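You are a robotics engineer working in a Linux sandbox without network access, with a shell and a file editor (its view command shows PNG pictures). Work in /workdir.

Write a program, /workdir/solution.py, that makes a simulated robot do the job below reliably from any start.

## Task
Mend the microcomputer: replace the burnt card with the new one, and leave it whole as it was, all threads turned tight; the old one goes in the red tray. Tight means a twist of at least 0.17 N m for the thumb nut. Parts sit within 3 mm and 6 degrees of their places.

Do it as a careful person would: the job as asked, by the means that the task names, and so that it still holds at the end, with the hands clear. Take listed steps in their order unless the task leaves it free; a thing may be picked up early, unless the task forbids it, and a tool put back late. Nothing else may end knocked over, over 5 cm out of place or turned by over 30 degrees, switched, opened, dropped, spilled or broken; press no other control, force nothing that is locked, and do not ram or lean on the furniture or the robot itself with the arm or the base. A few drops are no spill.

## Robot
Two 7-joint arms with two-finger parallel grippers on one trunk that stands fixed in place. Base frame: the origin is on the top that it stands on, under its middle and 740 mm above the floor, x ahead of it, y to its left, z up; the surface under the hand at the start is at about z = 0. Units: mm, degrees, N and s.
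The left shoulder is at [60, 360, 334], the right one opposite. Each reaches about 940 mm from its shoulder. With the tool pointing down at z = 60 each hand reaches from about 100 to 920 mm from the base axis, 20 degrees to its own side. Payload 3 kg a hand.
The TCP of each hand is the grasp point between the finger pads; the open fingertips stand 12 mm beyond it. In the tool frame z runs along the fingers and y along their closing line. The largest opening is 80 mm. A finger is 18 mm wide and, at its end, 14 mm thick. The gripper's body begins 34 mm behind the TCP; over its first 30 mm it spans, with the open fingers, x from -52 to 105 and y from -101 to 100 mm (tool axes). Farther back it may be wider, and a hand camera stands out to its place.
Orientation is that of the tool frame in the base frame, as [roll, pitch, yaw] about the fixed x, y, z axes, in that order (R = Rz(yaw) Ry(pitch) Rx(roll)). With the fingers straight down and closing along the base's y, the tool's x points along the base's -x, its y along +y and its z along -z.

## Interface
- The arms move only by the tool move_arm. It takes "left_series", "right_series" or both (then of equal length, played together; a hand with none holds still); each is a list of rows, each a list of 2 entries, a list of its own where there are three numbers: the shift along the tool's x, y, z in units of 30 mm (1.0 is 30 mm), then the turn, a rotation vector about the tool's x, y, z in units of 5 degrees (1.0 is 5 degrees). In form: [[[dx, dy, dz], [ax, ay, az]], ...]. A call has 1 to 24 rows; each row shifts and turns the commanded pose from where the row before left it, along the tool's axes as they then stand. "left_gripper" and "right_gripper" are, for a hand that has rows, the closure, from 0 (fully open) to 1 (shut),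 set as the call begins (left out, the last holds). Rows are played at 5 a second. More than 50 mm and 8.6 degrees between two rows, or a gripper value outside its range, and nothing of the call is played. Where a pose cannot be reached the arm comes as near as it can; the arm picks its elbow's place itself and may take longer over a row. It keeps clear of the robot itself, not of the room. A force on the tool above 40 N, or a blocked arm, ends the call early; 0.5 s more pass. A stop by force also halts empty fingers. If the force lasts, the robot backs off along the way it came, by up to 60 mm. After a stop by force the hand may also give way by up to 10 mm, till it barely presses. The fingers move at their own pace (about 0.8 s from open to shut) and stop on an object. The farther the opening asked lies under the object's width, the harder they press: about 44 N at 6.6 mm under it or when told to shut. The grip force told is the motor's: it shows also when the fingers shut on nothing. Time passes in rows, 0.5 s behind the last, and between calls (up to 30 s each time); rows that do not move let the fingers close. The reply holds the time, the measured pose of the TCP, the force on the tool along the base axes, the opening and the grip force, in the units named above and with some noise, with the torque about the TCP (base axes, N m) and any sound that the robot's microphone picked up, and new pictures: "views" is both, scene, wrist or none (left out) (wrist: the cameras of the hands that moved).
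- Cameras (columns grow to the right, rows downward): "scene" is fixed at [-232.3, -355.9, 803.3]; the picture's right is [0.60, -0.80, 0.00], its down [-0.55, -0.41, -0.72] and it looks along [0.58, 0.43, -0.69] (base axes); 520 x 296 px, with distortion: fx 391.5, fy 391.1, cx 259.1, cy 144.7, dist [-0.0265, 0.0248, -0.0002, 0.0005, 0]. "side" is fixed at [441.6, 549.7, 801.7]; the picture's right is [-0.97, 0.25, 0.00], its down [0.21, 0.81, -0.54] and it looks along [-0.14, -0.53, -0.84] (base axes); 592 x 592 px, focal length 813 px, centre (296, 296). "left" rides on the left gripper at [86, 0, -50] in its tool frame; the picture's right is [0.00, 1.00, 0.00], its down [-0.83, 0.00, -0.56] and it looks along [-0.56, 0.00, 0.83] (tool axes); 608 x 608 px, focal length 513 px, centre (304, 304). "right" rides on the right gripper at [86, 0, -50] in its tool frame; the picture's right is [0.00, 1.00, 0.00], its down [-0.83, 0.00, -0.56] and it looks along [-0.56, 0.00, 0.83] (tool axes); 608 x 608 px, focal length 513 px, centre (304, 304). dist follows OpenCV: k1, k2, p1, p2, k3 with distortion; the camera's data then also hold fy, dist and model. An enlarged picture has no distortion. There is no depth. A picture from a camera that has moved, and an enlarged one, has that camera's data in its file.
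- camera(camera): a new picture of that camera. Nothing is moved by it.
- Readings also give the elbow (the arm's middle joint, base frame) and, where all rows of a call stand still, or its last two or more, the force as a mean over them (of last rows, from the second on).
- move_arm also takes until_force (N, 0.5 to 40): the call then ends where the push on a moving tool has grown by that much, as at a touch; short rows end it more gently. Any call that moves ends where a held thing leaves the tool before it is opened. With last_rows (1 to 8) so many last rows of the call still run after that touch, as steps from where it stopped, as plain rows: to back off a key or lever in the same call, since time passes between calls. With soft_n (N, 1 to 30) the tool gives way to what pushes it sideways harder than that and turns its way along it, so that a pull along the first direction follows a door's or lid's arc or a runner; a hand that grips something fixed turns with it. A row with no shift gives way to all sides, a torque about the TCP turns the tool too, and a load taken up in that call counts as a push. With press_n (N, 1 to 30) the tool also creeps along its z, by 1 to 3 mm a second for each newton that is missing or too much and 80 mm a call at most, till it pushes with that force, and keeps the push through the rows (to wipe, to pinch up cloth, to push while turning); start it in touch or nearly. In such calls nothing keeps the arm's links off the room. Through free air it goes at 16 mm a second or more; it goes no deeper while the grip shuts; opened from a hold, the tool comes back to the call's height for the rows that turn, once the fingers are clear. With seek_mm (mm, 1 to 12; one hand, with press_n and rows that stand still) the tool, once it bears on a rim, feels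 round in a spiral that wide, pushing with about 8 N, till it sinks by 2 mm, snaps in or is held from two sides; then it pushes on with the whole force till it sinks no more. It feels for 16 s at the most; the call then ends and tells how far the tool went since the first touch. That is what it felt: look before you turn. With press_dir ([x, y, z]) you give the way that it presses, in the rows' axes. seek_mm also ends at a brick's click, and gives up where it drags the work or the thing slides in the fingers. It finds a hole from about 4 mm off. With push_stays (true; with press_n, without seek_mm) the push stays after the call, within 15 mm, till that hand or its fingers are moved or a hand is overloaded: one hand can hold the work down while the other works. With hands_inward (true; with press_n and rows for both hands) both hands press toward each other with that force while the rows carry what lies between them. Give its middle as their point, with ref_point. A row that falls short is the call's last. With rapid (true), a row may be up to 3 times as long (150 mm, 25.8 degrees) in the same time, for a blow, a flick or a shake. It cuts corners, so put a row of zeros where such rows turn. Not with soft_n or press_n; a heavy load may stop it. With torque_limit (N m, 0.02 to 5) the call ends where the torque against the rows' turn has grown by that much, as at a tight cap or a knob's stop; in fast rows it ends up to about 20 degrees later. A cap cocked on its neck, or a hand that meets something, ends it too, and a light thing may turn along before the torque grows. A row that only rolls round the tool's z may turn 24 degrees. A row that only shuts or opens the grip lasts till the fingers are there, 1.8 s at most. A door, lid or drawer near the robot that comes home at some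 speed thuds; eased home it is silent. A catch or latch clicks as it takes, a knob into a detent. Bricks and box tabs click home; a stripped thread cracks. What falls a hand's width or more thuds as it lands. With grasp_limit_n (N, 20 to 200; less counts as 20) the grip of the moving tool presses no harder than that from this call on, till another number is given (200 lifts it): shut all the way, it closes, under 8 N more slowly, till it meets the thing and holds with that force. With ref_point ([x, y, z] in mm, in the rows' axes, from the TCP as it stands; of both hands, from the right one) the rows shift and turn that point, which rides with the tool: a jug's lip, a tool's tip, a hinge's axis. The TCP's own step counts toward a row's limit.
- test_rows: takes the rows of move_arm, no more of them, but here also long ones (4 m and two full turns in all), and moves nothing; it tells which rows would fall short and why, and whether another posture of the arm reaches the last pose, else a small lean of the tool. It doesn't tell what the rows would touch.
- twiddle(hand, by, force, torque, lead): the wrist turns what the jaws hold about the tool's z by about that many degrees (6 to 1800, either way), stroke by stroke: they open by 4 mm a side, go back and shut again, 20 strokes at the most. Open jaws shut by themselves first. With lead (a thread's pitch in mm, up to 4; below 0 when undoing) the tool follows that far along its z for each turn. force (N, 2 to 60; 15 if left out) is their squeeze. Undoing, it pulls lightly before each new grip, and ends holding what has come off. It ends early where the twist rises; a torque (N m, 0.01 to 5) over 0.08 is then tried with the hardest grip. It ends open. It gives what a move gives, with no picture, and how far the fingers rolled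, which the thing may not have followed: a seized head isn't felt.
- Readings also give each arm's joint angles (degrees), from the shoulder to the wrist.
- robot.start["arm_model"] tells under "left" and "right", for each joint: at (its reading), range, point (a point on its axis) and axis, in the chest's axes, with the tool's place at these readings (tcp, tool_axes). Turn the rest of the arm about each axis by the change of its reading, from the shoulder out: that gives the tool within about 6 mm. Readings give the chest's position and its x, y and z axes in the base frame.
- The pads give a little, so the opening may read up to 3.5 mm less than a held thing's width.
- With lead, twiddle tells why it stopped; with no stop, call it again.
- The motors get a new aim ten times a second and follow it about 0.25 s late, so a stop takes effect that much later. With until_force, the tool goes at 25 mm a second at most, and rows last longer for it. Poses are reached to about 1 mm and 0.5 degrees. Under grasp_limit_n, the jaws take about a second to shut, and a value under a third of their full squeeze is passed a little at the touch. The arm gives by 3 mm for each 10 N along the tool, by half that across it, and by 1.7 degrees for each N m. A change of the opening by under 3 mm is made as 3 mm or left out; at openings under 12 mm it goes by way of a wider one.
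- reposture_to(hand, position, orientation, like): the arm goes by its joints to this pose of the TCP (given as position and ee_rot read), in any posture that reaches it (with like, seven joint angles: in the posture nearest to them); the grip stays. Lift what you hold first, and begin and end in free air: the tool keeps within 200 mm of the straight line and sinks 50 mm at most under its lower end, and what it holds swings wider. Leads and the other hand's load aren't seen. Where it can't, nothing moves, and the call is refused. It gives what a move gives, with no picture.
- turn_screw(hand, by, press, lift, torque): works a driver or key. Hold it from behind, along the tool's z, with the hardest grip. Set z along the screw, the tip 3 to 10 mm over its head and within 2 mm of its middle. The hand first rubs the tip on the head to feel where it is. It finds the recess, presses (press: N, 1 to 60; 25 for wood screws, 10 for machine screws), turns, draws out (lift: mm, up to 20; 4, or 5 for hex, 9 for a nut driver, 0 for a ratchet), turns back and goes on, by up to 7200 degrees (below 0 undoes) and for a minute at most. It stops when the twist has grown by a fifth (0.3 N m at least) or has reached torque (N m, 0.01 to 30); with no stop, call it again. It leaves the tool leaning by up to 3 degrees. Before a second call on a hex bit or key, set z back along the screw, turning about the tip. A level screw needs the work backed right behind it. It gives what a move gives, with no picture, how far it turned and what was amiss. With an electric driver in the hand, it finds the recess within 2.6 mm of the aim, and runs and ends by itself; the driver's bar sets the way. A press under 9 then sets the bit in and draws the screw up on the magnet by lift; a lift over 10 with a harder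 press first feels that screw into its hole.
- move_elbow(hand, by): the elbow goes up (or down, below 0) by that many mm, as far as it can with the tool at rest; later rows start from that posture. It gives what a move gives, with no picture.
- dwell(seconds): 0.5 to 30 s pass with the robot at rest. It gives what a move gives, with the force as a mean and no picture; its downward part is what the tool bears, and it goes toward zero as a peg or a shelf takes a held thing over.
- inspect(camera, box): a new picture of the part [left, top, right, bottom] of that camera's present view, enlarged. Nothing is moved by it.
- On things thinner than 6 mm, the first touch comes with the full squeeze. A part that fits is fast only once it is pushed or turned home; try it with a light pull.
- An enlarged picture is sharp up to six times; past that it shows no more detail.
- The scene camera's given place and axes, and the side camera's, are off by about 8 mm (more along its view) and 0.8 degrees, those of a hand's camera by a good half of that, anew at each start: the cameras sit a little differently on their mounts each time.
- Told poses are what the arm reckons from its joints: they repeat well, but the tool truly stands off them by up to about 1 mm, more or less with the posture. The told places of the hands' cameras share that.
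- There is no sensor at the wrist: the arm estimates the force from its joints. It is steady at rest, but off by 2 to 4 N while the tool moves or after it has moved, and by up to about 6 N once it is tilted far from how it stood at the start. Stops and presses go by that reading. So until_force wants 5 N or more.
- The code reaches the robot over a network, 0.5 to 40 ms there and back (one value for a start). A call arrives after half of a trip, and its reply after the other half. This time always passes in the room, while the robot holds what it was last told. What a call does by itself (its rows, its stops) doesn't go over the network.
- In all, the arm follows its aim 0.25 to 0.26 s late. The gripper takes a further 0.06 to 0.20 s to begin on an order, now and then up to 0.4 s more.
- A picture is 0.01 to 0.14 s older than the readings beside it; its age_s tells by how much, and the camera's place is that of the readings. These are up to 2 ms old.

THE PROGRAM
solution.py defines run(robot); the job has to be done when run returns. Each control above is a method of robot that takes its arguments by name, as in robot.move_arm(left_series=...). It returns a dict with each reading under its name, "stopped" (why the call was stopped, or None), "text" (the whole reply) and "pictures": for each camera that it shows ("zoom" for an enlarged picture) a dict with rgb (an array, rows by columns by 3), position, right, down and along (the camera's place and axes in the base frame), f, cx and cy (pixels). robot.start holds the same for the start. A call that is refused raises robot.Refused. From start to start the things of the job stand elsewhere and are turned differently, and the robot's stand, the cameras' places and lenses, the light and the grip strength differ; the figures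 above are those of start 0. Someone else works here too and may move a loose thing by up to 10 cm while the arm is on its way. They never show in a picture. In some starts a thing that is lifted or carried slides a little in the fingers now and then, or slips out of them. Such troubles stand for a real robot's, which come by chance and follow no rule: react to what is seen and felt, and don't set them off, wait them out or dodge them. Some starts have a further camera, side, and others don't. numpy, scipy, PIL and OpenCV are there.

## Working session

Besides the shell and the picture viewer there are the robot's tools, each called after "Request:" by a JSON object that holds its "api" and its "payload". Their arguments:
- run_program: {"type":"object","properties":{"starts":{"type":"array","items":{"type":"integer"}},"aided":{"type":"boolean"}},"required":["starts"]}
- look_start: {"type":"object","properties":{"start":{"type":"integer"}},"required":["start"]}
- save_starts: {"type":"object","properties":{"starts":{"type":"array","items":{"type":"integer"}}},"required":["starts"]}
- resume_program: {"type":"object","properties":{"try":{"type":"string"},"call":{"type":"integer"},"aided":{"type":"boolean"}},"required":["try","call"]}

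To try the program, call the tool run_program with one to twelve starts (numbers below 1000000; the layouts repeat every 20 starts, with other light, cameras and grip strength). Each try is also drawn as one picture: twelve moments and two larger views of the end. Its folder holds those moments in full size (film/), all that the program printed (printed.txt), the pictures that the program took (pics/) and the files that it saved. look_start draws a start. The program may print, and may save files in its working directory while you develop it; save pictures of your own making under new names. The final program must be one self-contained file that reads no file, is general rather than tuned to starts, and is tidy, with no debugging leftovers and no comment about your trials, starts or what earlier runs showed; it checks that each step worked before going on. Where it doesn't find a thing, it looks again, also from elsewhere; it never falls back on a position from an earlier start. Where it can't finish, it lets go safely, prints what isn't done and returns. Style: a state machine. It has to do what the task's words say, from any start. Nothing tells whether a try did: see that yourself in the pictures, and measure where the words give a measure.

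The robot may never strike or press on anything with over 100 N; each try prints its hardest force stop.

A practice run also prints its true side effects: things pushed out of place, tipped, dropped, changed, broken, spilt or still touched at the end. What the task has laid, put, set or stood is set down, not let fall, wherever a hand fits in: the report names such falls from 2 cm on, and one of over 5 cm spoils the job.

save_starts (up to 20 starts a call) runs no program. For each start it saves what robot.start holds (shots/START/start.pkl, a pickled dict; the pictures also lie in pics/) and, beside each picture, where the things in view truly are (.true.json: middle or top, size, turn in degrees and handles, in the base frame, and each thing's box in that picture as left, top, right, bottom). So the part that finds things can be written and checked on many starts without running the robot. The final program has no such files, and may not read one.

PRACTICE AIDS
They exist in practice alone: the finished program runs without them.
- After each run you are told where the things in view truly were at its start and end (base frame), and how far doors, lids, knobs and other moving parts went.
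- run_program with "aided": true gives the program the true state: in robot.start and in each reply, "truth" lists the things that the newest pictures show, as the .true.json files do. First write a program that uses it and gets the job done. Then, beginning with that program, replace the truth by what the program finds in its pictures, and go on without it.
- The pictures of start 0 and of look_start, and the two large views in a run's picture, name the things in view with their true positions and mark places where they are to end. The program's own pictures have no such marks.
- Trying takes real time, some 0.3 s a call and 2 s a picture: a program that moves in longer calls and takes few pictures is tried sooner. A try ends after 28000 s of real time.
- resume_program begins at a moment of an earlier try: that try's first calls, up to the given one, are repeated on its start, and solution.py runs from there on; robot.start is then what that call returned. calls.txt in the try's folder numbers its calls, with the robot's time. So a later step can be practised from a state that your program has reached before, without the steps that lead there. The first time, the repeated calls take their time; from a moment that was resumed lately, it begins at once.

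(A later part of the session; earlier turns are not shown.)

```bash
cd /workdir/dev; sed -n 1,430p job.py
```

```text
STAND, STANDING_TOP = block((-42, 42), (-24, 24), (-32, -32)), 76.0
STAND_PILLARS = [(0, 0, 44, 22, -66), (-36.5, 0, 3.5, 5, -32), (36.5, 0, 3.5, 5, -32)]
PITCH, THREAD = 1.0, 6.3
LOW_TILTS, PIVOT_LEANS, SLANT = (-20, 50), (-32, 57), 15.0
PRESS_OPENING, GIVE = 12.0, 0.3


class Job:
    """The state machine and what it knows of the bench."""
    PATIENCE = 12

    def __init__(self, robot):
        self.robot = robot
        self.left, self.right = Arm(robot, 'left'), Arm(robot, 'right')
        self.arm, self.room, self.stand, self.slot, self.presses = self.left, None, None, None, 0
        self.misses, self.doubts, self.looked_from = [], [], []
        self.cage, self.lid, self.tray = Cage('cage'), Lid('lid'), Tray('red tray')
        self.old, self.new = BurntCard('burnt card', self.cage), Card('new card', self.cage)
        self.nuts = right, left = Nut('right nut', -1), Nut('left nut', 1)
        self.old.twin, self.new.twin, right.twin, left.twin = self.new, self.old, left, right
        # A nut is turned by the arm from the other side, whose wrist has room to roll there.
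        self.usual = {right: self.left, left: self.right, self.lid: self.left, self.old: self.left, self.new: self.right}
        self.states = {
            'survey the bench': (self.survey,),
            'undo the right nut': (self.undo, right),
            'put the right nut aside': (self.park, right),
            'undo the left nut': (self.undo, left),
            'put the left nut aside': (self.park, left),
            'put the lid aside': (self.park, self.lid),
            'pull the burnt card': (self.pull,),
            'lay the burnt card in the tray': (self.scrap,),
            'put the new card in its slot': (self.insert,),
            'press the new card home': (self.seat,),
            'put the lid on': (self.close,),
            'set the right nut on its stud': (self.set_nut, right),
            'tighten the right nut': (self.tighten, right),
            'set the left nut on its stud': (self.set_nut, left),
            'tighten the left nut': (self.tighten, left),
            'take the hands away': (self.withdraw,),
        }

    def run(self, state='survey the bench'):
        """Each state checks its own result. It returns a state to go back to, or None to go on; trouble repeats it."""
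        names, entries = list(self.states), Counter()
        while state:
            entries[state] += 1
            if entries[state] > self.PATIENCE:
                return self.give_up(names[names.index(state):])
            action, *things = self.states[state]
            mark(self, state)  #dev
            try:
                state = action(*things) or (names + [None])[names.index(state) + 1]
            except (Trouble, self.robot.Refused) as trouble:
                print(f'{state}: {trouble}')
                note('TROUBLE', state, trouble)  #dev
                self.back_off()
        print('The microcomputer is mended.')

    def trying(self):
        return suppress(Trouble, self.robot.Refused)

    def back_off(self):
        """Gets the hand free after trouble, and the arm into a good posture."""
        arm = self.arm
        with self.trying():
            if not arm.load and 8 < arm.width < 45:
                arm.open(arm.width + 10)
            if arm.z < 170:
                self.lift() if arm.load else arm.feel(raised(arm.T, 45), 12, 5)
        with self.trying():
            if arm.twisted and self.room:
                arm.raise_elbow()
                for goal in (raised(arm.T, 320 - arm.z), self.over_cage(arm, 320)):
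                    if arm.z < 290:
                        arm.play(arm.rows(arm.path((arm.T, goal), 20), 20), until_force=9)
                if arm.z > 240:
                    arm.swing(self.over_cage(arm, 320))

    def give_up(self, undone):
        arm = self.arm
        with self.trying():
            if arm.load:
                self.put_down()
        with self.trying():
            if arm.load:
                arm.feel(raised(arm.T, -arm.z), 6, 4)
        with self.trying():
            if arm.load:
                self.release()
        with self.trying():
            self.withdraw()
        print('Not done:', '; '.join(undone))

    # Moving about

    def over_cage(self, arm, z, y=0.0):
        """A tool pose above the cage, with the camera on the arm's own side."""
        return self.cage.last @ hand_pose(0, y, z - LID_TOP, 90 * arm.sense)

    def route(self, stops, step):
        """A path from the hand through some poses, raised over whatever stands under it, with its cost."""
        arm = self.arm
        path = np.vstack([arm.T[None]] + [arm.path(ends, step, 3)[1:] for ends in zip([arm.T] + stops, stops)])
        safe = self.room.safe_heights(path, arm.cloud)
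        safe = safe + 10 if arm.load else np.maximum(safe, 150)
        safe = np.minimum(np.maximum.accumulate(safe), np.maximum.accumulate(safe[::-1])[::-1])
        path[:, 2, 3] = np.maximum(path[:, 2, 3], maximum_filter1d(safe, 7, mode='nearest'))
        strain = np.minimum(arm.strain(path), 100)
        return safe.max() + 6 * (strain.max() + strain.mean()) + len(path) / 2, path

    def travel(self, goal, **options):
        """Brings the working hand to a pose: up, across and down. Where room is tight, it turns at a point off the line."""
        arm = self.arm
        step = 25 if arm.load else 35
        routes = [self.route([goal], step)]
        if routes[0][0] > 280:
            points = [point for radius in (70, 140) for point in arc((arm.T + goal)[:3, 3] / 2, radius, count=8).points]
            routes += [self.route([pose(point, arm.T[:3, :3]), pose(point, goal[:3, :3]), goal], step) for point in points]
        note('    routes', np.round([cost for cost, _ in routes])) if len(routes) > 1 else None  #dev
        path = min(routes, key=first)[1]
        arm.rise(path[0, 2, 3], step)
        arm.go_along(path[::3], step, **options)
        arm.raise_elbow()
        if arm.z > goal[2, 3] + 2:
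            arm.descend(goal) if arm.load else arm.go(goal, 20)

    def other(self, arm):
        return self.right if arm is self.left else self.left

    def use(self, arm):
        """Makes this the working arm."""
        if arm is not self.arm:
            self.withdraw()
            self.arm = arm
            arm.swing(arm.round_shoulder(0, 380))
            arm.swing(self.over_cage(arm, 360))
        if arm.mount is None:
            self.calibrate()
        return arm

    def withdraw(self):
        if self.room:
            self.travel(self.over_cage(self.arm, 360))
        self.arm.stand_by()

    # Looking

    def found(self, thing, T):
        """Notes where a thing is, and with it whatever it stands in or carries."""
        thing.T = thing.last = upright(*T[:3, 3], yaw_of(T)) if tilt_of(T) < thing.level else T
        self.room.place(thing.name, carry(T, thing.cloud))
        compare(thing)  #dev
        if thing is self.new and tilt_of(T) < 10 and abs(T[2, 3] - STANDING_TOP) < 8:
            self.stand = upright(*T[:2, 3], STANDING_TOP, yaw_of(T))
            self.room.place('stand', carry(self.stand, STAND))
        if thing is self.cage and self.cage.closed:
            self.found(self.lid, T)
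            for nut in self.nuts:
                if nut.height is not None:
                    self.on_stud(nut, nut.height)

    def stud(self, nut, height):
        """The pose of a nut on its stud, this high above its seat."""
        return self.cage.T @ pose((0, nut.side * STUD_Y, nut.LENGTH + height))

    def on_stud(self, nut, height):
        nut.height = height
        self.found(nut, self.stud(nut, height))

    def spot_cage(self, views):
        """Finds the closed cage roughly, in pictures by a camera that is not calibrated yet."""
        guesses = [guess for view in views for guess in self.lid.guesses([view], None, SEEMING_HEIGHTS)]
        if not guesses:
            raise Trouble('the microcomputer cannot be found')
        T = max(guesses, key=first)[1]
        self.cage.last = upright(*T[:2, 3], LID_TOP, yaw_of(T))

    def calibrate(self):
        """Finds where the working hand's camera truly sits, from three views of the closed lid."""
        arm, views = self.arm, []
        arm.go(self.over_cage(arm, 300))
        self.spot_cage([arm.look()])
        arm.go(self.over_cage(arm, 220))
        middle = arm.heading(arm.T)
        for yaw in (middle - 90 * arm.sense, middle + 90 * arm.sense, middle):
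            arm.roll_to(yaw)
            views.append(arm.look())
        result = calibrate(views, self.cage.last)
        if result is None:
            raise Trouble('the lid is not seen clearly')
        arm.mount, self.cage.T = result
        self.cage.last = self.cage.T
        note('    mount', show(arm.mount))  #dev

    def confirm(self, thing):
        """Checks that a thing is still where it was, and measures it anew. Returns the picture.

        A thing that was doubted in a place and then found there again is merely hidden from here.
        """
        view, before = self.arm.look(), thing.T
        merit, T = thing.measure(view)
        if merit < 0.5:
            if any(distance(before, doubt) < 3 for doubt in self.doubts):
                return view
            self.doubts.append(before)
            thing.lose()
            raise Trouble(f'the {thing.name} is not where it was')
        self.found(thing, T)
        if distance(T, before) > 10:
            raise Trouble(f'the {thing.name} has moved')
        return view

    def see_cage(self, arm, z, y=0.0):
        """Measures the cage, which stands loose, with the arm that is to work on it."""
        self.locate(self.cage)
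        self.travel(self.over_cage(self.use(arm), z, y))
        return self.confirm(self.cage)

    def regard(self):
        """Measures how the load lies in the fingers."""
        arm, thing = self.arm, self.arm.load
        share, hold = thing.fit_in_hand(arm.look(at_load=True), arm.T, arm.hold)
        if share > 0.5:
            arm.hold = hold
        note('    hold', show(arm.hold), 'lean %.1f share %.2f' % (lean_of(arm.hold), share)); compare(thing, arm.T @ arm.hold)  #dev

    def views_of(self, place, height):
        """Pictures of a place from two sides, by an arm that can take them; none if neither can."""
        wanted = np.array([upright(*place, yaw) @ pose(R=turn('y', tilt)) @ hand_pose(64 - 0.45 * height, 0, height)
                           for yaw in range(0, 360, 20) for tilt in (0, -15, 20, 40)])
        for arm in [self.arm] if self.arm.load else [self.arm, self.other(self.arm)]:
            tools = wanted.copy()
            tools[:, 2, 3] = np.maximum(tools[:, 2, 3], self.room.safe_heights(tools, arm.cloud))
            eyes = carry_each(tools, EYE[None])[:, 0]
            sights = (eyes - place) / np.linalg.norm(eyes - place, axis=1)[:, None]
            hidden = self.room.gap(np.linspace(place, eyes, 16, axis=1)[:, 2:], 4) < 0
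            costs = (arm.strain(tools) + (tools - wanted)[:, 2, 3] / 8 + 12 * hidden + 5 * np.arccos(-tools[:, 2, 2].clip(-1, 1))
                     + np.abs(arm.heading(tools) - arm.heading(arm.T)) / 90
                     + 2 * sum(np.linalg.norm(eyes - eye, axis=1) < 40 for eye in self.looked_from))
            chosen = []
            for k in np.argsort(costs)[:np.sum(costs < 22)]:
                if np.all(sights[chosen] @ sights[k] < 0.9) and arm.reaches(tools[k]):
                    chosen.append(k)
                if len(chosen) == 2:
                    self.use(arm)
                    self.looked_from += list(eyes[chosen])
                    return [self.travel(T, opening=None if arm.load else 80) or arm.look() for T in tools[chosen]]
        return []

    def places_to_examine(self, thing):
        """Under its last place; then wherever something like it shows, over wider and wider rings about that."""
        near, tried = thing.middle, []
        yield np.r_[near[:2], min(near[2], self.room.height(near[None], 12) + 15)]
        for radius, count in ((0, 1), (170, 6), (340, 10)):
            places = arc(near * (1, 1, 0), radius, count=count).points
            for place in places[self.room.height(places[:, None], 0) < Room.WALL]:
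                for score, T in thing.candidates(self.views_of(place, 290))[:4]:
                    spot = carry(T, thing.centre)
                    if np.linalg.norm(spot - place) < 220 and all(np.linalg.norm(spot - other) > 25 for other in tried):
                        tried.append(spot)
                        yield spot

    def locate(self, thing):
        """Seeks a thing that is lost. A nut may turn out to have fallen on its stud."""
        if thing.T is not None or thing is self.arm.load:
            return
        self.looked_from, best = [], (0, None)
        for count, place in enumerate(self.places_to_examine(thing)):
            best = max(best, thing.identify(self.views_of(place, 150), place), key=first)
            note('    examine', thing.name, place, round(best[0], 2), show(best[1]))  #dev
            if best[0] > max(1.13 - 0.03 * count, 1):
                break
        if best[0] < 0.95:
            raise Trouble(f'the {thing.name} cannot be found')
        self.found(thing, best[1])
        if thing in self.nuts and thing.bottom > LID_TOP - 5 and tilt_of(thing.T) < 20:
            self.see_cage(self.arm, 200)
            offset = carry(inv(self.stud(thing, 0)), thing.T[:3, 3])
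            if np.hypot(*offset[:2]) < 4 and offset[2] < THREAD + 3:
                self.on_stud(thing, offset[2])

    # Taking and putting

    def able(self, thing, arm, hold):
        """True if this arm can bring a thing to its place, holding it this way round."""
        if thing in (self.lid, self.new):
            goal = self.cage.last if thing is self.lid else self.cage.slot(self.slot)
            yaw = arm.heading(goal @ inv(hold))
            return np.isfinite(arm.strain(hand_pose(*goal[:3, 3], yaw)))
        return arm is self.usual[thing]

    def hindrance(self, thing, arm, hold):
        """0 for a hold in which a thing can go to its place; else a cost for the changes of grip it needs."""
        lean, across = lean_of(hold), abs(hold[1, 2])
        beyond = max(thing.leans[0] - lean, lean - thing.leans[1], 0)
        turning = 30 + beyond / 3 + 30 * (thing is self.new and not self.can_pivot(thing, arm, hold))
        awry = 90 * across * (across > 0.3) + 100 * thing.is_pinched(hold)
        return 30 * (not self.able(thing, arm, hold)) + turning * (beyond > 0) + awry

    def can_pivot(self, thing, arm, hold):
        by_tab = thing is self.new and not thing.is_pinched(hold)
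        return by_tab and self.able(thing, arm, hold) and PIVOT_LEANS[0] < lean_of(hold) < PIVOT_LEANS[1]

    def tightness(self, thing, tools, opening):
        """Of some tool poses at a thing, those that the hand fits in, each with a cost for how little room the fingers have."""
        tools = np.reshape(tools, (-1, 4, 4))
        self.room.remove(thing.name)
        crowding = np.maximum(*(self.room.crowding(drawn_back(tools, back), opening) for back in (0, 25)))
        self.room.place(thing.name, carry(thing.T, thing.cloud))
        tools, costs = tools[crowding < 100], crowding[crowding < 100]
        for T, pillars in ((self.cage.last, self.cage.pillars), (self.stand, STAND_PILLARS)):
            costs = costs + (0 if T is None else 3 * rubbing(inv(T) @ tools, opening, pillars))
        return zip(costs, tools)

    def plan_grip(self, thing):
        """The arm and tool pose of the best way to take a thing, and its tightness."""
        options = []
        for tight, T in self.tightness(thing, thing.grips(thing.T), thing.opening):
            hold = inv(T) @ thing.T
            aside = carry(inv(hold), (0, 0, thing.depth))[1]
            cost = tight + 0.15 * abs(lean_of(hold)) + 30 * abs(hold[1, 2]) + 2 * abs(aside) + 12 * self.missed(T, 15, 12)
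            options += [(cost + arm.strain(T) + 8 * (arm is not self.usual[thing]) + self.hindrance(thing, arm, hold), arm, T, tight)
                        for arm in (self.left, self.right)]
        for cost, arm, T, tight in sorted(options, key=first):
            if arm.reaches(T) and arm.reaches(drawn_back(T, 45)):
                note('    grip', arm.hand, round(cost, 1), 'tight', round(tight), show(T))  #dev
                return arm, T, tight
        return None, None, np.inf

    def missed(self, T, shift, angle):
        """How often the hand has failed at a pose about like this one."""
        return sum(distance(T, miss) < shift and angle_between(T, miss) < angle for miss in self.misses)

    def plan_drag(self, thing):
        """The arm and the tool poses for drawing a thing along the bench to where it can be gripped; None for both if none."""
        room, flat = self.room, thing.laid_flat(thing.T)
        room.remove(thing.name)
        ways, costs = room.ways_out(carry(flat, thing.cloud))
        grips = (ways[:, -1:] @ np.array(thing.grips(flat))[::5]).reshape(-1, 4, 4)
        ease = room.crowding(grips, thing.opening) + np.minimum(self.left.strain(grips), self.right.strain(grips))
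        costs += np.minimum(ease.reshape(len(ways), -1).min(1), 120)
        tools = np.array([drawn_back(hand_pose(*pad + (4 + abs(tilt) / 4) * UP, yaw, tilt), FINGERTIP)
                          for pad in carry(thing.T, thing.pads) for yaw in range(0, 360, 10) for tilt in (0, -20, 20, 35, 50)])
        tools = tools[room.crowding(tools, PRESS_OPENING) < 100]
        awkward = 30 * (1 + tools[:, 2, 2]) + [8 * self.missed(T, 12, 180) for T in tools]
        options = []
        for k in np.argsort(costs)[:60]:
            paths = (ways[k, ::3, None] @ tools).reshape(-1, 4, 4)
            crowding = room.crowding(paths, PRESS_OPENING).reshape(5, -1).max(0)
            for arm in (self.left, self.right):
                total = costs[k] + awkward + crowding + arm.strain(paths).reshape(5, -1).max(0) + 3 * (arm is not self.arm)
                options += [(total[j], arm, ways[k] @ tools[j]) for j in np.argsort(total)[:4] if total[j] < 260 and crowding[j] < 100]
        room.place(thing.name, carry(thing.T, thing.cloud))
        for cost, arm, path in sorted(options, key=first):
            if abs(arm.heading(path[-1]) - arm.heading(path[0])) < 90 and arm.reaches(path[0]) and arm.reaches(path[-1]):
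                note('    drag', arm.hand, round(cost, 1), show(path[0]), show(path[-1]))  #dev
                return arm, path
        return None, None

    def drag(self, thing):
        """Presses the fingertips on a thing and draws it out into the open. False if there is no way to."""
        arm, path = self.plan_drag(thing)
        if arm is None:
            return False
        self.use(arm)
        self.travel(raised(path[0], 45), opening=PRESS_OPENING)
        self.misses.append(path[0])
        thing.lose()
        if not arm.feel(raised(path[0], 8), 7, 5) and not arm.feel(raised(path[0], -14), 5, 1.2):
            raise Trouble(f'the fingers missed the {thing.name}')
        way = path @ inv(path[0])
        arm.play(arm.rows(way @ arm.T, 2.5), press_n=5, press_dir=(-arm.T[2, :3]).tolist())
        thing.lose(way[-1] @ thing.laid_flat(thing.last))
        arm.go(raised(arm.T, 45), 15)
        return True

    def plan_pinch(self, card, worst):
        """The arm, tool pose and opening of the best way to take a card by its faces, if that is less tight than `worst`."""
        options = []
        for opening in (13, 20):
            for tight, T in self.tightness(card, card.pinches(card.T, opening), opening):
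                tight += 20 * self.missed(T, 10, 180)
                bite = np.sum(np.all(np.abs(carry(inv(T) @ card.T, card.body)) < (9, 20, FINGERTIP), 1))
                options += [(tight + 500 / bite + arm.strain(T) + 3 * (arm is not self.arm), arm, T, opening)
                            for arm in (self.left, self.right) if tight < worst]
        for cost, arm, T, opening in sorted(options, key=first):
            if arm.reaches(T) and arm.reaches(drawn_back(T, 45)):
                note('    pinch', arm.hand, round(cost, 1), 'worst', round(min(worst, 999)), opening, show(T))  #dev
                return arm, T, opening
        return None, None, None

    def fish(self, card, worst):
        """Draws a card that is wedged in the cage out by its faces, and lays it on the bench. False if there is no way to."""
        arm, grip, opening = self.plan_pinch(card, worst) if isinstance(card, Card) else (None,) * 3
        if arm is None:
            return False
        self.use(arm)
        self.travel(drawn_back(grip, 45), opening=opening)
        self.approach(grip)
        self.misses.append(grip)
        arm.shut(card)
        if arm.width < 0.3 or arm.feel(raised(arm.T, 90), 10, 2.5):
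            arm.open(opening)
            card.lose()
            raise Trouble(f'the {card.name} cannot be drawn out of the cage')
        card.T = raised(card.T, 90)
        self.hold(card)
        low = hand_pose(0, 0, 40)
        spot = self.room.free_spot([(arm, low)], block((-50, 50), (-60, 60), (0, 0)), card.opening)
        if spot is None:
            raise Trouble(f'there is no room for the {card.name}')
        self.travel(raised(spot @ low, 70))
        arm.feel(spot @ low, 5, 2)
        self.release(steady=False)
        return True

    def lies_loose(self, thing):
        """True unless a thing is in or on the cage, or is a card that stands in its stand."""
        outside = np.any(np.abs(carry(inv(self.cage.last) @ thing.T, thing.cloud.mean(0))[:2]) > (44, 80))
        return outside and (tilt_of(thing.T) > 12 or not isinstance(thing, Card))

    def take(self, thing):
        """Grips and lifts a thing. Where the hand has no room, or keeps missing it, it is brought into the open first."""
        for moves in range(4):
            self.locate(thing)
            arm, grip, tight = self.plan_grip(thing)
            tight += 30 * self.missed(grip, 25, 180) if arm else 0
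            if tight < 55 or moves == 3 or not (self.drag(thing) if self.lies_loose(thing) else self.fish(thing, tight - 10)):
```

```bash
cd /workdir/dev; sed -n 430,850p job.py
```

```text
            if tight < 55 or moves == 3 or not (self.drag(thing) if self.lies_loose(thing) else self.fish(thing, tight - 10)):
                break
        if arm is None:
            raise Trouble(f'there is no way to take the {thing.name}')
        self.use(arm)
        self.travel(drawn_back(grip, 45), opening=thing.opening)
        before = thing.middle
        self.confirm(thing)
        grip = pose(thing.middle - before) @ grip
        self.grasp(thing, min(thing.grips(thing.T), key=lambda T: angle_between(T, grip) + distance(T, grip), default=grip))
        self.lift()

    def approach(self, grip):
        """Feels the way to a grip. True if the hand got there, or nearly."""
        arm = self.arm
        arm.go(drawn_back(grip, 35), 10)
        touched = arm.feel(drawn_back(grip, 6), 9, 5) or arm.feel(grip, 6, 1.5)
        there = distance(arm.T, grip) <= 6
        if touched:
            arm.go(drawn_back(arm.T, 2))
        return there

    def grasp(self, thing, grip):
        if not self.approach(grip) or not self.arm.shut(thing):
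            thing.lose()
            self.misses.append(grip)
            raise Trouble(f'the fingers missed the {thing.name}')
        self.hold(thing)

    def hold(self, thing):
        arm = self.arm
        arm.load, arm.hold, arm.gripped = thing, thing.squared(inv(arm.T) @ thing.T), arm.width
        self.room.remove(thing.name)
        if thing is self.lid:
            self.cage.closed = False

    def lift(self, pull=None):
        """Lifts the load clear of its seat. A card that stands askew is first set straight, so that it does not bind."""
        arm, thing = self.arm, self.arm.load
        T = arm.T @ arm.hold
        if isinstance(thing, Card) and 3 < tilt_of(T) < 25:
            straight = upright(*carry(T, (0, 0, -55)), yaw_of(T)) @ pose((0, 0, 55))
            arm.feel(straight @ inv(arm.hold), 10)
        start = arm.T
        if arm.feel(raised(start, thing.lift), pull or thing.pull, 2.5) or arm.force[2] < -11:
            self.misses.append(start)
            if arm.feel(raised(start, -3), 11, 2):
                self.release(steady=False)
            raise Trouble(f'the {thing.name} is caught')
        self.regard()

    def lower(self, goal):
        """Lowers the load till it touches; that has to be at about the goal's height."""
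        arm = self.arm
        if arm.feel(raised(goal, 10), 9, 5):
            raise Trouble(f'something was in the way of the {arm.load.name}')
        arm.feel(raised(goal, -8), 5, 1.2)

    def release(self, steady=True):
        """Lets the load go and draws the hand back. Unless it stands steady, it has to be sought afterwards."""
        arm, thing = self.arm, self.arm.load
        self.found(thing, arm.T @ arm.hold)
        if not steady:
            thing.lose()
        arm.open(thing.opening)
        arm.go(drawn_back(arm.T, 45), 15)

    def resting(self, tilt):
        """The tool pose over the origin, at this tilt, in which the hand or its load just touches the bench."""
        tool = hand_pose(0, 0, 0, 0, tilt)
        return raised(tool, -carry(tool, self.arm.cloud)[:, 2].min())

    def touch_bench(self, tool, footprint, *next_uses):
        """Sets the load on a free spot that also suits the first of the next uses (arm, tool pose) that it can."""
        arm, thing = self.arm, self.arm.load
        spots = (self.room.free_spot([(arm, raised(tool, 4)), use], footprint, thing.opening) for use in next_uses)
        spot = next((spot for spot in spots if spot is not None), None)
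        note('    spot', show(spot))  #dev
        if spot is None:
            raise Trouble(f'there is no room for the {thing.name}')
        self.room.place('doubtful spot', carry(spot, footprint) * (1, 1, 0))
        self.travel(raised(spot @ tool, 30))
        self.lower(spot @ tool)
        self.room.remove('doubtful spot')

    def put_down(self):
        """Puts the load on the bench, as nearly at rest as the hand allows, where it can be taken in a better grip."""
        arm, thing, lean = self.arm, self.arm.load, lean_of(self.arm.hold)
        wanted = min((wrap(lean + rest) for rest in thing.rests), key=lambda tilt: abs(tilt - 15))
        tilt = np.clip(wanted, *LOW_TILTS)
        again = hand_pose(0, 0, 18, 0, np.clip(wrap(tilt - lean), *LOW_TILTS))
        taker = arm if self.able(thing, arm, arm.hold) else self.other(arm)
        tool = self.resting(tilt)
        self.touch_bench(tool, carry(tool @ arm.hold, thing.cloud), (taker, again), (arm, again), (arm, raised(tool, 4)))
        self.release(steady=abs(wanted - tilt) < 5 and tilt_of(arm.T @ arm.hold) < 15)
        if thing.T is not None:
            self.confirm(thing)

    def pivot(self):
        """Trails the card's lower edge over the bench, sinking slowly, so that it swings into line in a light grip."""
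        arm, card, lean = self.arm, self.arm.load, lean_of(self.arm.hold)
        way = np.sign(lean)
        start, hinge = self.resting(lean + way * SLANT), pose(carry(arm.hold, (0, 0, -5)))
        height = (start @ hinge)[2, 3]
        length = height / np.cos(np.radians(SLANT))
        sink = min(height - length * np.cos(np.radians(abs(lean) + SLANT)), carry(start, HAND_BODY)[:, 2].min() - 10)
        end = pose((4 * way * sink, 0, -sink)) @ start
        self.touch_bench(start, carry_each([start @ arm.hold, end @ arm.hold], card.cloud).reshape(-1, 3), (arm, end))
        touch = arm.T
        arm.play([STILL], 0, grasp_limit_n=20)
        arm.feel(touch @ inv(start) @ end, 25, 2.5)
        swing = np.degrees(np.arccos(min((height + arm.z - touch[2, 3]) / length, 1))) - SLANT
        arm.hold = hinge @ pose(R=turn('y', way * swing)) @ inv(hinge) @ arm.hold
        arm.shut(card)
        arm.go(raised(arm.T, 30), 5)
        self.regard()

    def fetch(self, thing):
        """Gets a thing into a hand that can bring it to its place; if need be, by way of the bench."""
        for _ in range(6):
            if self.arm.load is not thing:
                self.take(thing)
            arm = self.arm
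            if not self.hindrance(thing, arm, arm.hold):
                return arm
            if self.can_pivot(thing, arm, arm.hold):
                self.pivot()
            else:
                self.put_down()
        raise Trouble(f'the {thing.name} cannot be got into a good grip')

    def aim(self, thing):
        """Measures the load once more, over its place."""
        self.regard()
        if self.hindrance(thing, self.arm, self.arm.hold):
            raise Trouble(f'the {thing.name} has turned in the fingers')

    # The states

    def survey(self):
        arm, views = self.left, []
        for either in (self.left, self.right):
            either.rise(400)
            either.go(either.round_shoulder(0, 380))
        self.right.stand_by()
        for x, y, tilt in ((385, 450, 34), (350, 60, 15), (270, 160, 34), (270, -110, 34)):
            arm.swing(hand_pose(x, y, 430, 0, tilt))
            views.append(arm.look())
        self.spot_cage(views)
        arm.swing(self.over_cage(arm, 360))
        self.calibrate()
        for view in views:
            view.T = view.told @ arm.mount
        self.room = Room(views, [self.left.shoulder, self.right.shoulder], self.cage.T[:2, 3])
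        self.found(self.cage, self.cage.T)
        for thing, z in ((self.tray, 0), (self.new, STANDING_TOP)):
            guesses = [(score - tilt_of(T) / 300 - distance(T, self.cage.T) / 1500, T) for k in range(len(views))
                       for score, T in thing.guesses(views[k:] + views[:k], None, [z + thing.centre[2]])]
            score, T = max(guesses, key=first, default=(0, None))
            note('    survey', thing.name, round(score, 2), show(T))  #dev
            if score > 0.3:
                self.found(thing, upright(*carry(T, thing.centre)[:2], z, yaw_of(T)))
            thing.lose(thing.T if score > 0.3 else self.cage.T)

    def grip_on_stud(self, nut, yaw):
        """Takes a fresh grip on a nut that sits on its stud, at this yaw of the wrist."""
        arm = self.arm
        arm.roll_to(yaw, opening=nut.opening - 3)
        grip = nut.grip(nut.T, hand_pose(0, 0, 0, yaw)[:3, :3])
        if arm.z > grip[2, 3] + 10:
            arm.go(raised(grip, 20), 10)
            touched = arm.feel(grip, 8, 4)
        else:
            touched = arm.go(grip)
        if touched or not arm.shut(nut):
            nut.lose()
            raise Trouble(f'the fingers missed the {nut.name}')

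    def undo(self, nut):
        if nut.height is None:
            return
        arm = self.usual[nut]
        self.see_cage(arm, 165, nut.side * STUD_Y)
        low, high = arm.roll_range(nut.middle)
        for _ in range(14):
            self.grip_on_stud(nut, low)
            if arm.roll_to(high):
                raise Trouble(f'the {nut.name} does not turn')
            self.on_stud(nut, min(nut.height + PITCH * (high - low) / 360, THREAD))
            before = arm.z
            if nut.height > THREAD / 2 and not arm.feel(raised(arm.T, 6), 5, 1):
                nut.T, nut.height = raised(nut.T, arm.z - before), None
                self.hold(nut)
                return self.lift()
            arm.open(nut.opening - 3)
        raise Trouble(f'the {nut.name} does not come off')

    def park(self, thing):
        """Puts a thing down, upright and with room about it. One that has fallen like that may stay."""
        if self.arm.load is not thing:
            self.locate(thing)
            if thing in self.nuts and thing.height is not None:
                return f'undo the {thing.name}'
            self.room.remove(thing.name)
            clear = self.room.height(carry(thing.T, thing.cloud), 8) < 1
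            arm, grip, _ = self.plan_grip(thing)
            if clear and arm and tilt_of(thing.T) < thing.level and not self.hindrance(thing, arm, inv(grip) @ thing.T):
                return None
            self.take(thing)
        self.put_down()
        return f'put the {thing.name} aside'

    def plan_lay(self, arm, hold):
        """The cost and tool pose for holding the burnt card as flat as the room allows, its low edge in the tray."""
        tools = np.array([self.tray.T @ hand_pose(0, 0, 0, yaw, tilt) for tilt in range(-25, 56, 5) for yaw in range(0, 360, 10)])
        cards, costs = tools @ hold, []
        for tool, card in zip(tools, cards):
            down = -card[:2, 2] / (np.linalg.norm(card[:2, 2]) + 1e-6)
            tool[:2, 3] += self.tray.T[:2, 3] - carry(card, (0, 0, -70))[:2] + 35 * down
            tool[2, 3] += Tray.FLOOR - carry(tool @ hold, self.old.cloud)[:, 2].min()
            steep = np.degrees(np.arccos(min(abs(card[2, 1]), 1)))
            costs.append(max(steep, 30) + 100 * (steep > 68) + 0.2 * abs(wrap(yaw_of(tool) - yaw_of(self.tray.T), 90)))
        costs = costs + arm.strain(tools) + self.room.crowding(tools, self.old.opening) + [25 * self.missed(T, 25, 20) for T in tools]
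        return next(((costs[k], tools[k]) for k in np.argsort(costs) if costs[k] < 125 and arm.reaches(tools[k])), (np.inf, None))

    def pull(self):
        card = self.old
        if self.slot is not None and (card.T is None or self.arm.load):
            return
        self.use(self.left)
        self.locate(self.tray)
        view = self.see_cage(self.left, 165)
        yellow = painted([view], np.array([self.cage.slot(y) for y in Cage.SLOTS]), Card.paint[:1])
        note('    slots', yellow)  #dev
        if yellow.max() < 0.15:
            raise Trouble('none of the cards is like the new one')
        self.slot = Cage.SLOTS[yellow.argmax()]
        self.cage.filled = [y for y in Cage.SLOTS if y != self.slot]
        self.found(card, self.cage.slot(self.slot))
        grips = [self.slot_grip(card, self.left, tilt) for tilt in (0, -15, 25)]
        costs = [self.plan_lay(self.left, inv(grip) @ card.T)[0] for grip in grips]
        note('    lays', np.array(costs))  #dev
        self.grasp_in_slot(card, grips[np.argmin(np.add(costs, (0, 12, 12)))])
        self.lift(pull=20)

    def slot_grip(self, card, arm, tilt):
        like = card.T @ hand_pose(0, 0, 0, 90 * arm.sense, tilt)
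        return min(card.grips(card.T), key=lambda T: angle_between(T, like))

    def grasp_in_slot(self, card, grip):
        self.arm.go(drawn_back(grip, 45), opening=card.opening)
        self.grasp(card, grip)

    def scrap(self):
        card, tray = self.old, self.tray
        self.locate(tray)
        if self.arm.load is not card:
            self.locate(card)
            offset = carry(inv(tray.T) @ card.T, (0, 0, -35))
            if np.abs(offset[:2]).max() < 30 and offset[2] < 22:
                return None
            self.take(card)
        goal = self.plan_lay(self.arm, self.arm.hold)[1]
        note('    lay', show(goal))  #dev
        if goal is None:
            self.put_down()
            raise Trouble('the tray cannot be reached in this grip')
        self.travel(raised(goal, 45))
        before = tray.T
        self.confirm(tray)
        self.misses.append(goal)
        self.lower(pose(tray.T[:3, 3] - before[:3, 3]) @ goal)
        self.release(steady=False)
        return 'lay the burnt card in the tray'

    def in_slot(self, T):
        """True if a card at this pose stands in the slot's guides."""
        offset = inv(self.cage.slot(self.slot)) @ T
        return np.all(np.abs(offset[:3, 3]) < (3, 5, 6)) and angle_between(offset, pose()) < 6

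    def insert(self):
        card = self.new
        if not self.arm.load:
            self.use(self.right)
            self.locate(card)
        self.locate(self.cage)
        if not self.arm.load and self.in_slot(card.T):
            return
        arm = self.fetch(card)
        self.travel(raised(self.cage.slot(self.slot), 90) @ inv(arm.hold))
        self.confirm(self.cage)
        arm.descend(raised(self.cage.slot(self.slot), 50) @ inv(arm.hold))
        self.aim(card)
        self.confirm(self.cage)
        goal = self.cage.slot(self.slot) @ inv(arm.hold)
        arm.settle(raised(goal, 42))
        arm.feel(raised(goal, -3), 8, 2)
        if arm.z > goal[2, 3] + 5:
            raise Trouble('the new card does not go into its slot')

    def seat(self):
        """The card is home when it has snapped in, or stands as low as the others after being pressed twice."""
        card = self.new
        self.locate(self.cage)
        self.locate(card)
        if not self.in_slot(self.arm.T @ self.arm.hold if self.arm.load else card.T):
            return 'put the new card in its slot'
        if not self.arm.load:
            self.see_cage(self.right, 165)
            self.found(card, self.cage.slot(self.slot))
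            self.grasp_in_slot(card, self.slot_grip(card, self.right, 0))
        arm = self.arm
        arm.play([STILL] * 10, press_n=28, press_dir=(-arm.T[2, :3]).tolist())
        snapped, self.presses = 'snap' in arm.reply['text'], self.presses + 1
        arm.play(arm.rows([arm.T, raised(arm.T, GIVE * max(arm.force[2], 0))], 3))
        self.release()
        view = self.see_cage(arm, 165)
        T, share = fit([view], Model(card.solids[:1]), self.cage.slot(self.slot), (2, 0.3, 3, 0, 2, 0), (12, 6, 3, 2))
        note('    seated', snapped, show(inv(self.cage.slot(self.slot)) @ T), share); compare(card, T)  #dev
        if not snapped and (self.presses < 2 or T[2, 3] > self.cage.slot(self.slot)[2, 3] + 1.5):
            raise Trouble('the new card has not snapped in')
        self.cage.filled = Cage.SLOTS

    def lid_is_on(self):
        return distance(self.lid.T, self.cage.last) < 3.5 and angle_between(self.lid.T, self.cage.last) < 2

    def close(self):
        lid = self.lid
        if self.arm.load is not lid:
            self.locate(lid)
            if self.lid_is_on():
                self.cage.closed = True
                return self.found(self.cage, upright(*lid.T[:2, 3], LID_TOP, yaw_of(lid.T)))
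            if lid.bottom < LID_TOP / 2:
                self.see_cage(self.plan_grip(lid)[0] or self.arm, 165)
        arm = self.fetch(lid)
        self.travel(raised(self.cage.last, 30) @ inv(arm.hold))
        self.aim(lid)
        goal = self.cage.last @ inv(arm.hold)
        arm.settle(raised(goal, 16))
        if not arm.ease_on(raised(goal, -6), 7, 1.5, within=8):
            self.put_down()
            raise Trouble('the lid does not go over the studs')
        self.release()
        self.confirm(lid)
        return 'put the lid on'

    def nut_over_stud(self, nut, height):
        """The tool pose that holds a nut upright, with its foot over the stud, this high above its seat."""
        arm = self.arm
        tool = self.over_cage(arm, 0) @ pose(R=turn('y', lean_of(arm.hold)))
        foot = (0, 0, -nut.LENGTH)
        return pose(carry(self.stud(nut, height), foot) - carry(tool @ arm.hold, foot)) @ tool

    def set_nut(self, nut):
        self.locate(self.cage)
        self.locate(nut)
        if nut.height is not None:
            return
        arm = self.fetch(nut)
        self.travel(self.nut_over_stud(nut, 30))
        self.confirm(self.cage)
        self.aim(nut)
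        seat = self.nut_over_stud(nut, 0)
        arm.settle(raised(seat, 14))
        if not arm.ease_on(raised(seat, 2), 5, 1, within=THREAD):
            raise Trouble(f'the {nut.name} does not go over its stud')
        self.release()
        self.on_stud(nut, THREAD)

    def gauge(self, nut):
        """Measures how far a nut on its stud stands above its seat."""
        T, share = fit([self.arm.look()], nut.model_at(nut.T), nut.T, (0.7, 0.7, 2, 0, 0, 0), (12, 6, 3, 2))
        note('    height', show(T), round(share, 2)); compare(nut, T)  #dev
        if share > 0.5:
            self.on_stud(nut, nut.height + T[2, 3] - nut.T[2, 3])

    def tighten(self, nut):
        """Runs the nut down in long strokes, pressing till the thread has caught, and then pulls it tight."""
        again = f'set the {nut.name} on its stud'
        if nut.height is None:
            return again
        arm = self.usual[nut]
        self.see_cage(arm, 165, nut.side * STUD_Y)
        low, high = arm.roll_range(nut.middle)
        stalls = 0
        for _ in range(20):
            self.grip_on_stud(nut, high)
            press = {'press_n': 5} if nut.height > THREAD - 1.2 else {}
            stopped = arm.roll_to(low, torque_limit=0.3, **press)
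            self.on_stud(nut, nut.height - PITCH * (high - arm.heading(arm.T)) / 360)
            arm.open(nut.opening - 3)
            self.gauge(nut)
            stalls = stalls + 1 if stopped or nut.height > THREAD - 1.2 else 0
            if stalls > 4 or (stopped and nut.height < 1.5):
                break
        if nut.height > 1.5:
            self.undo(nut)
            return again
        self.grip_on_stud(nut, (low + high) / 2)
        for _ in range(2):
            arm.read(self.robot.twiddle(hand=arm.hand, by=720, force=15, torque=0.3, lead=PITCH))
            if 'rose to the torque' not in arm.reply['text']:
                raise Trouble(f'the {nut.name} is not tight yet')
        self.see_cage(arm, 165, nut.side * STUD_Y)
        return None


def run(robot):
    robot = Counted(robot)  #dev
    return develop(robot, Job)  #dev
    Job(robot).run()
```

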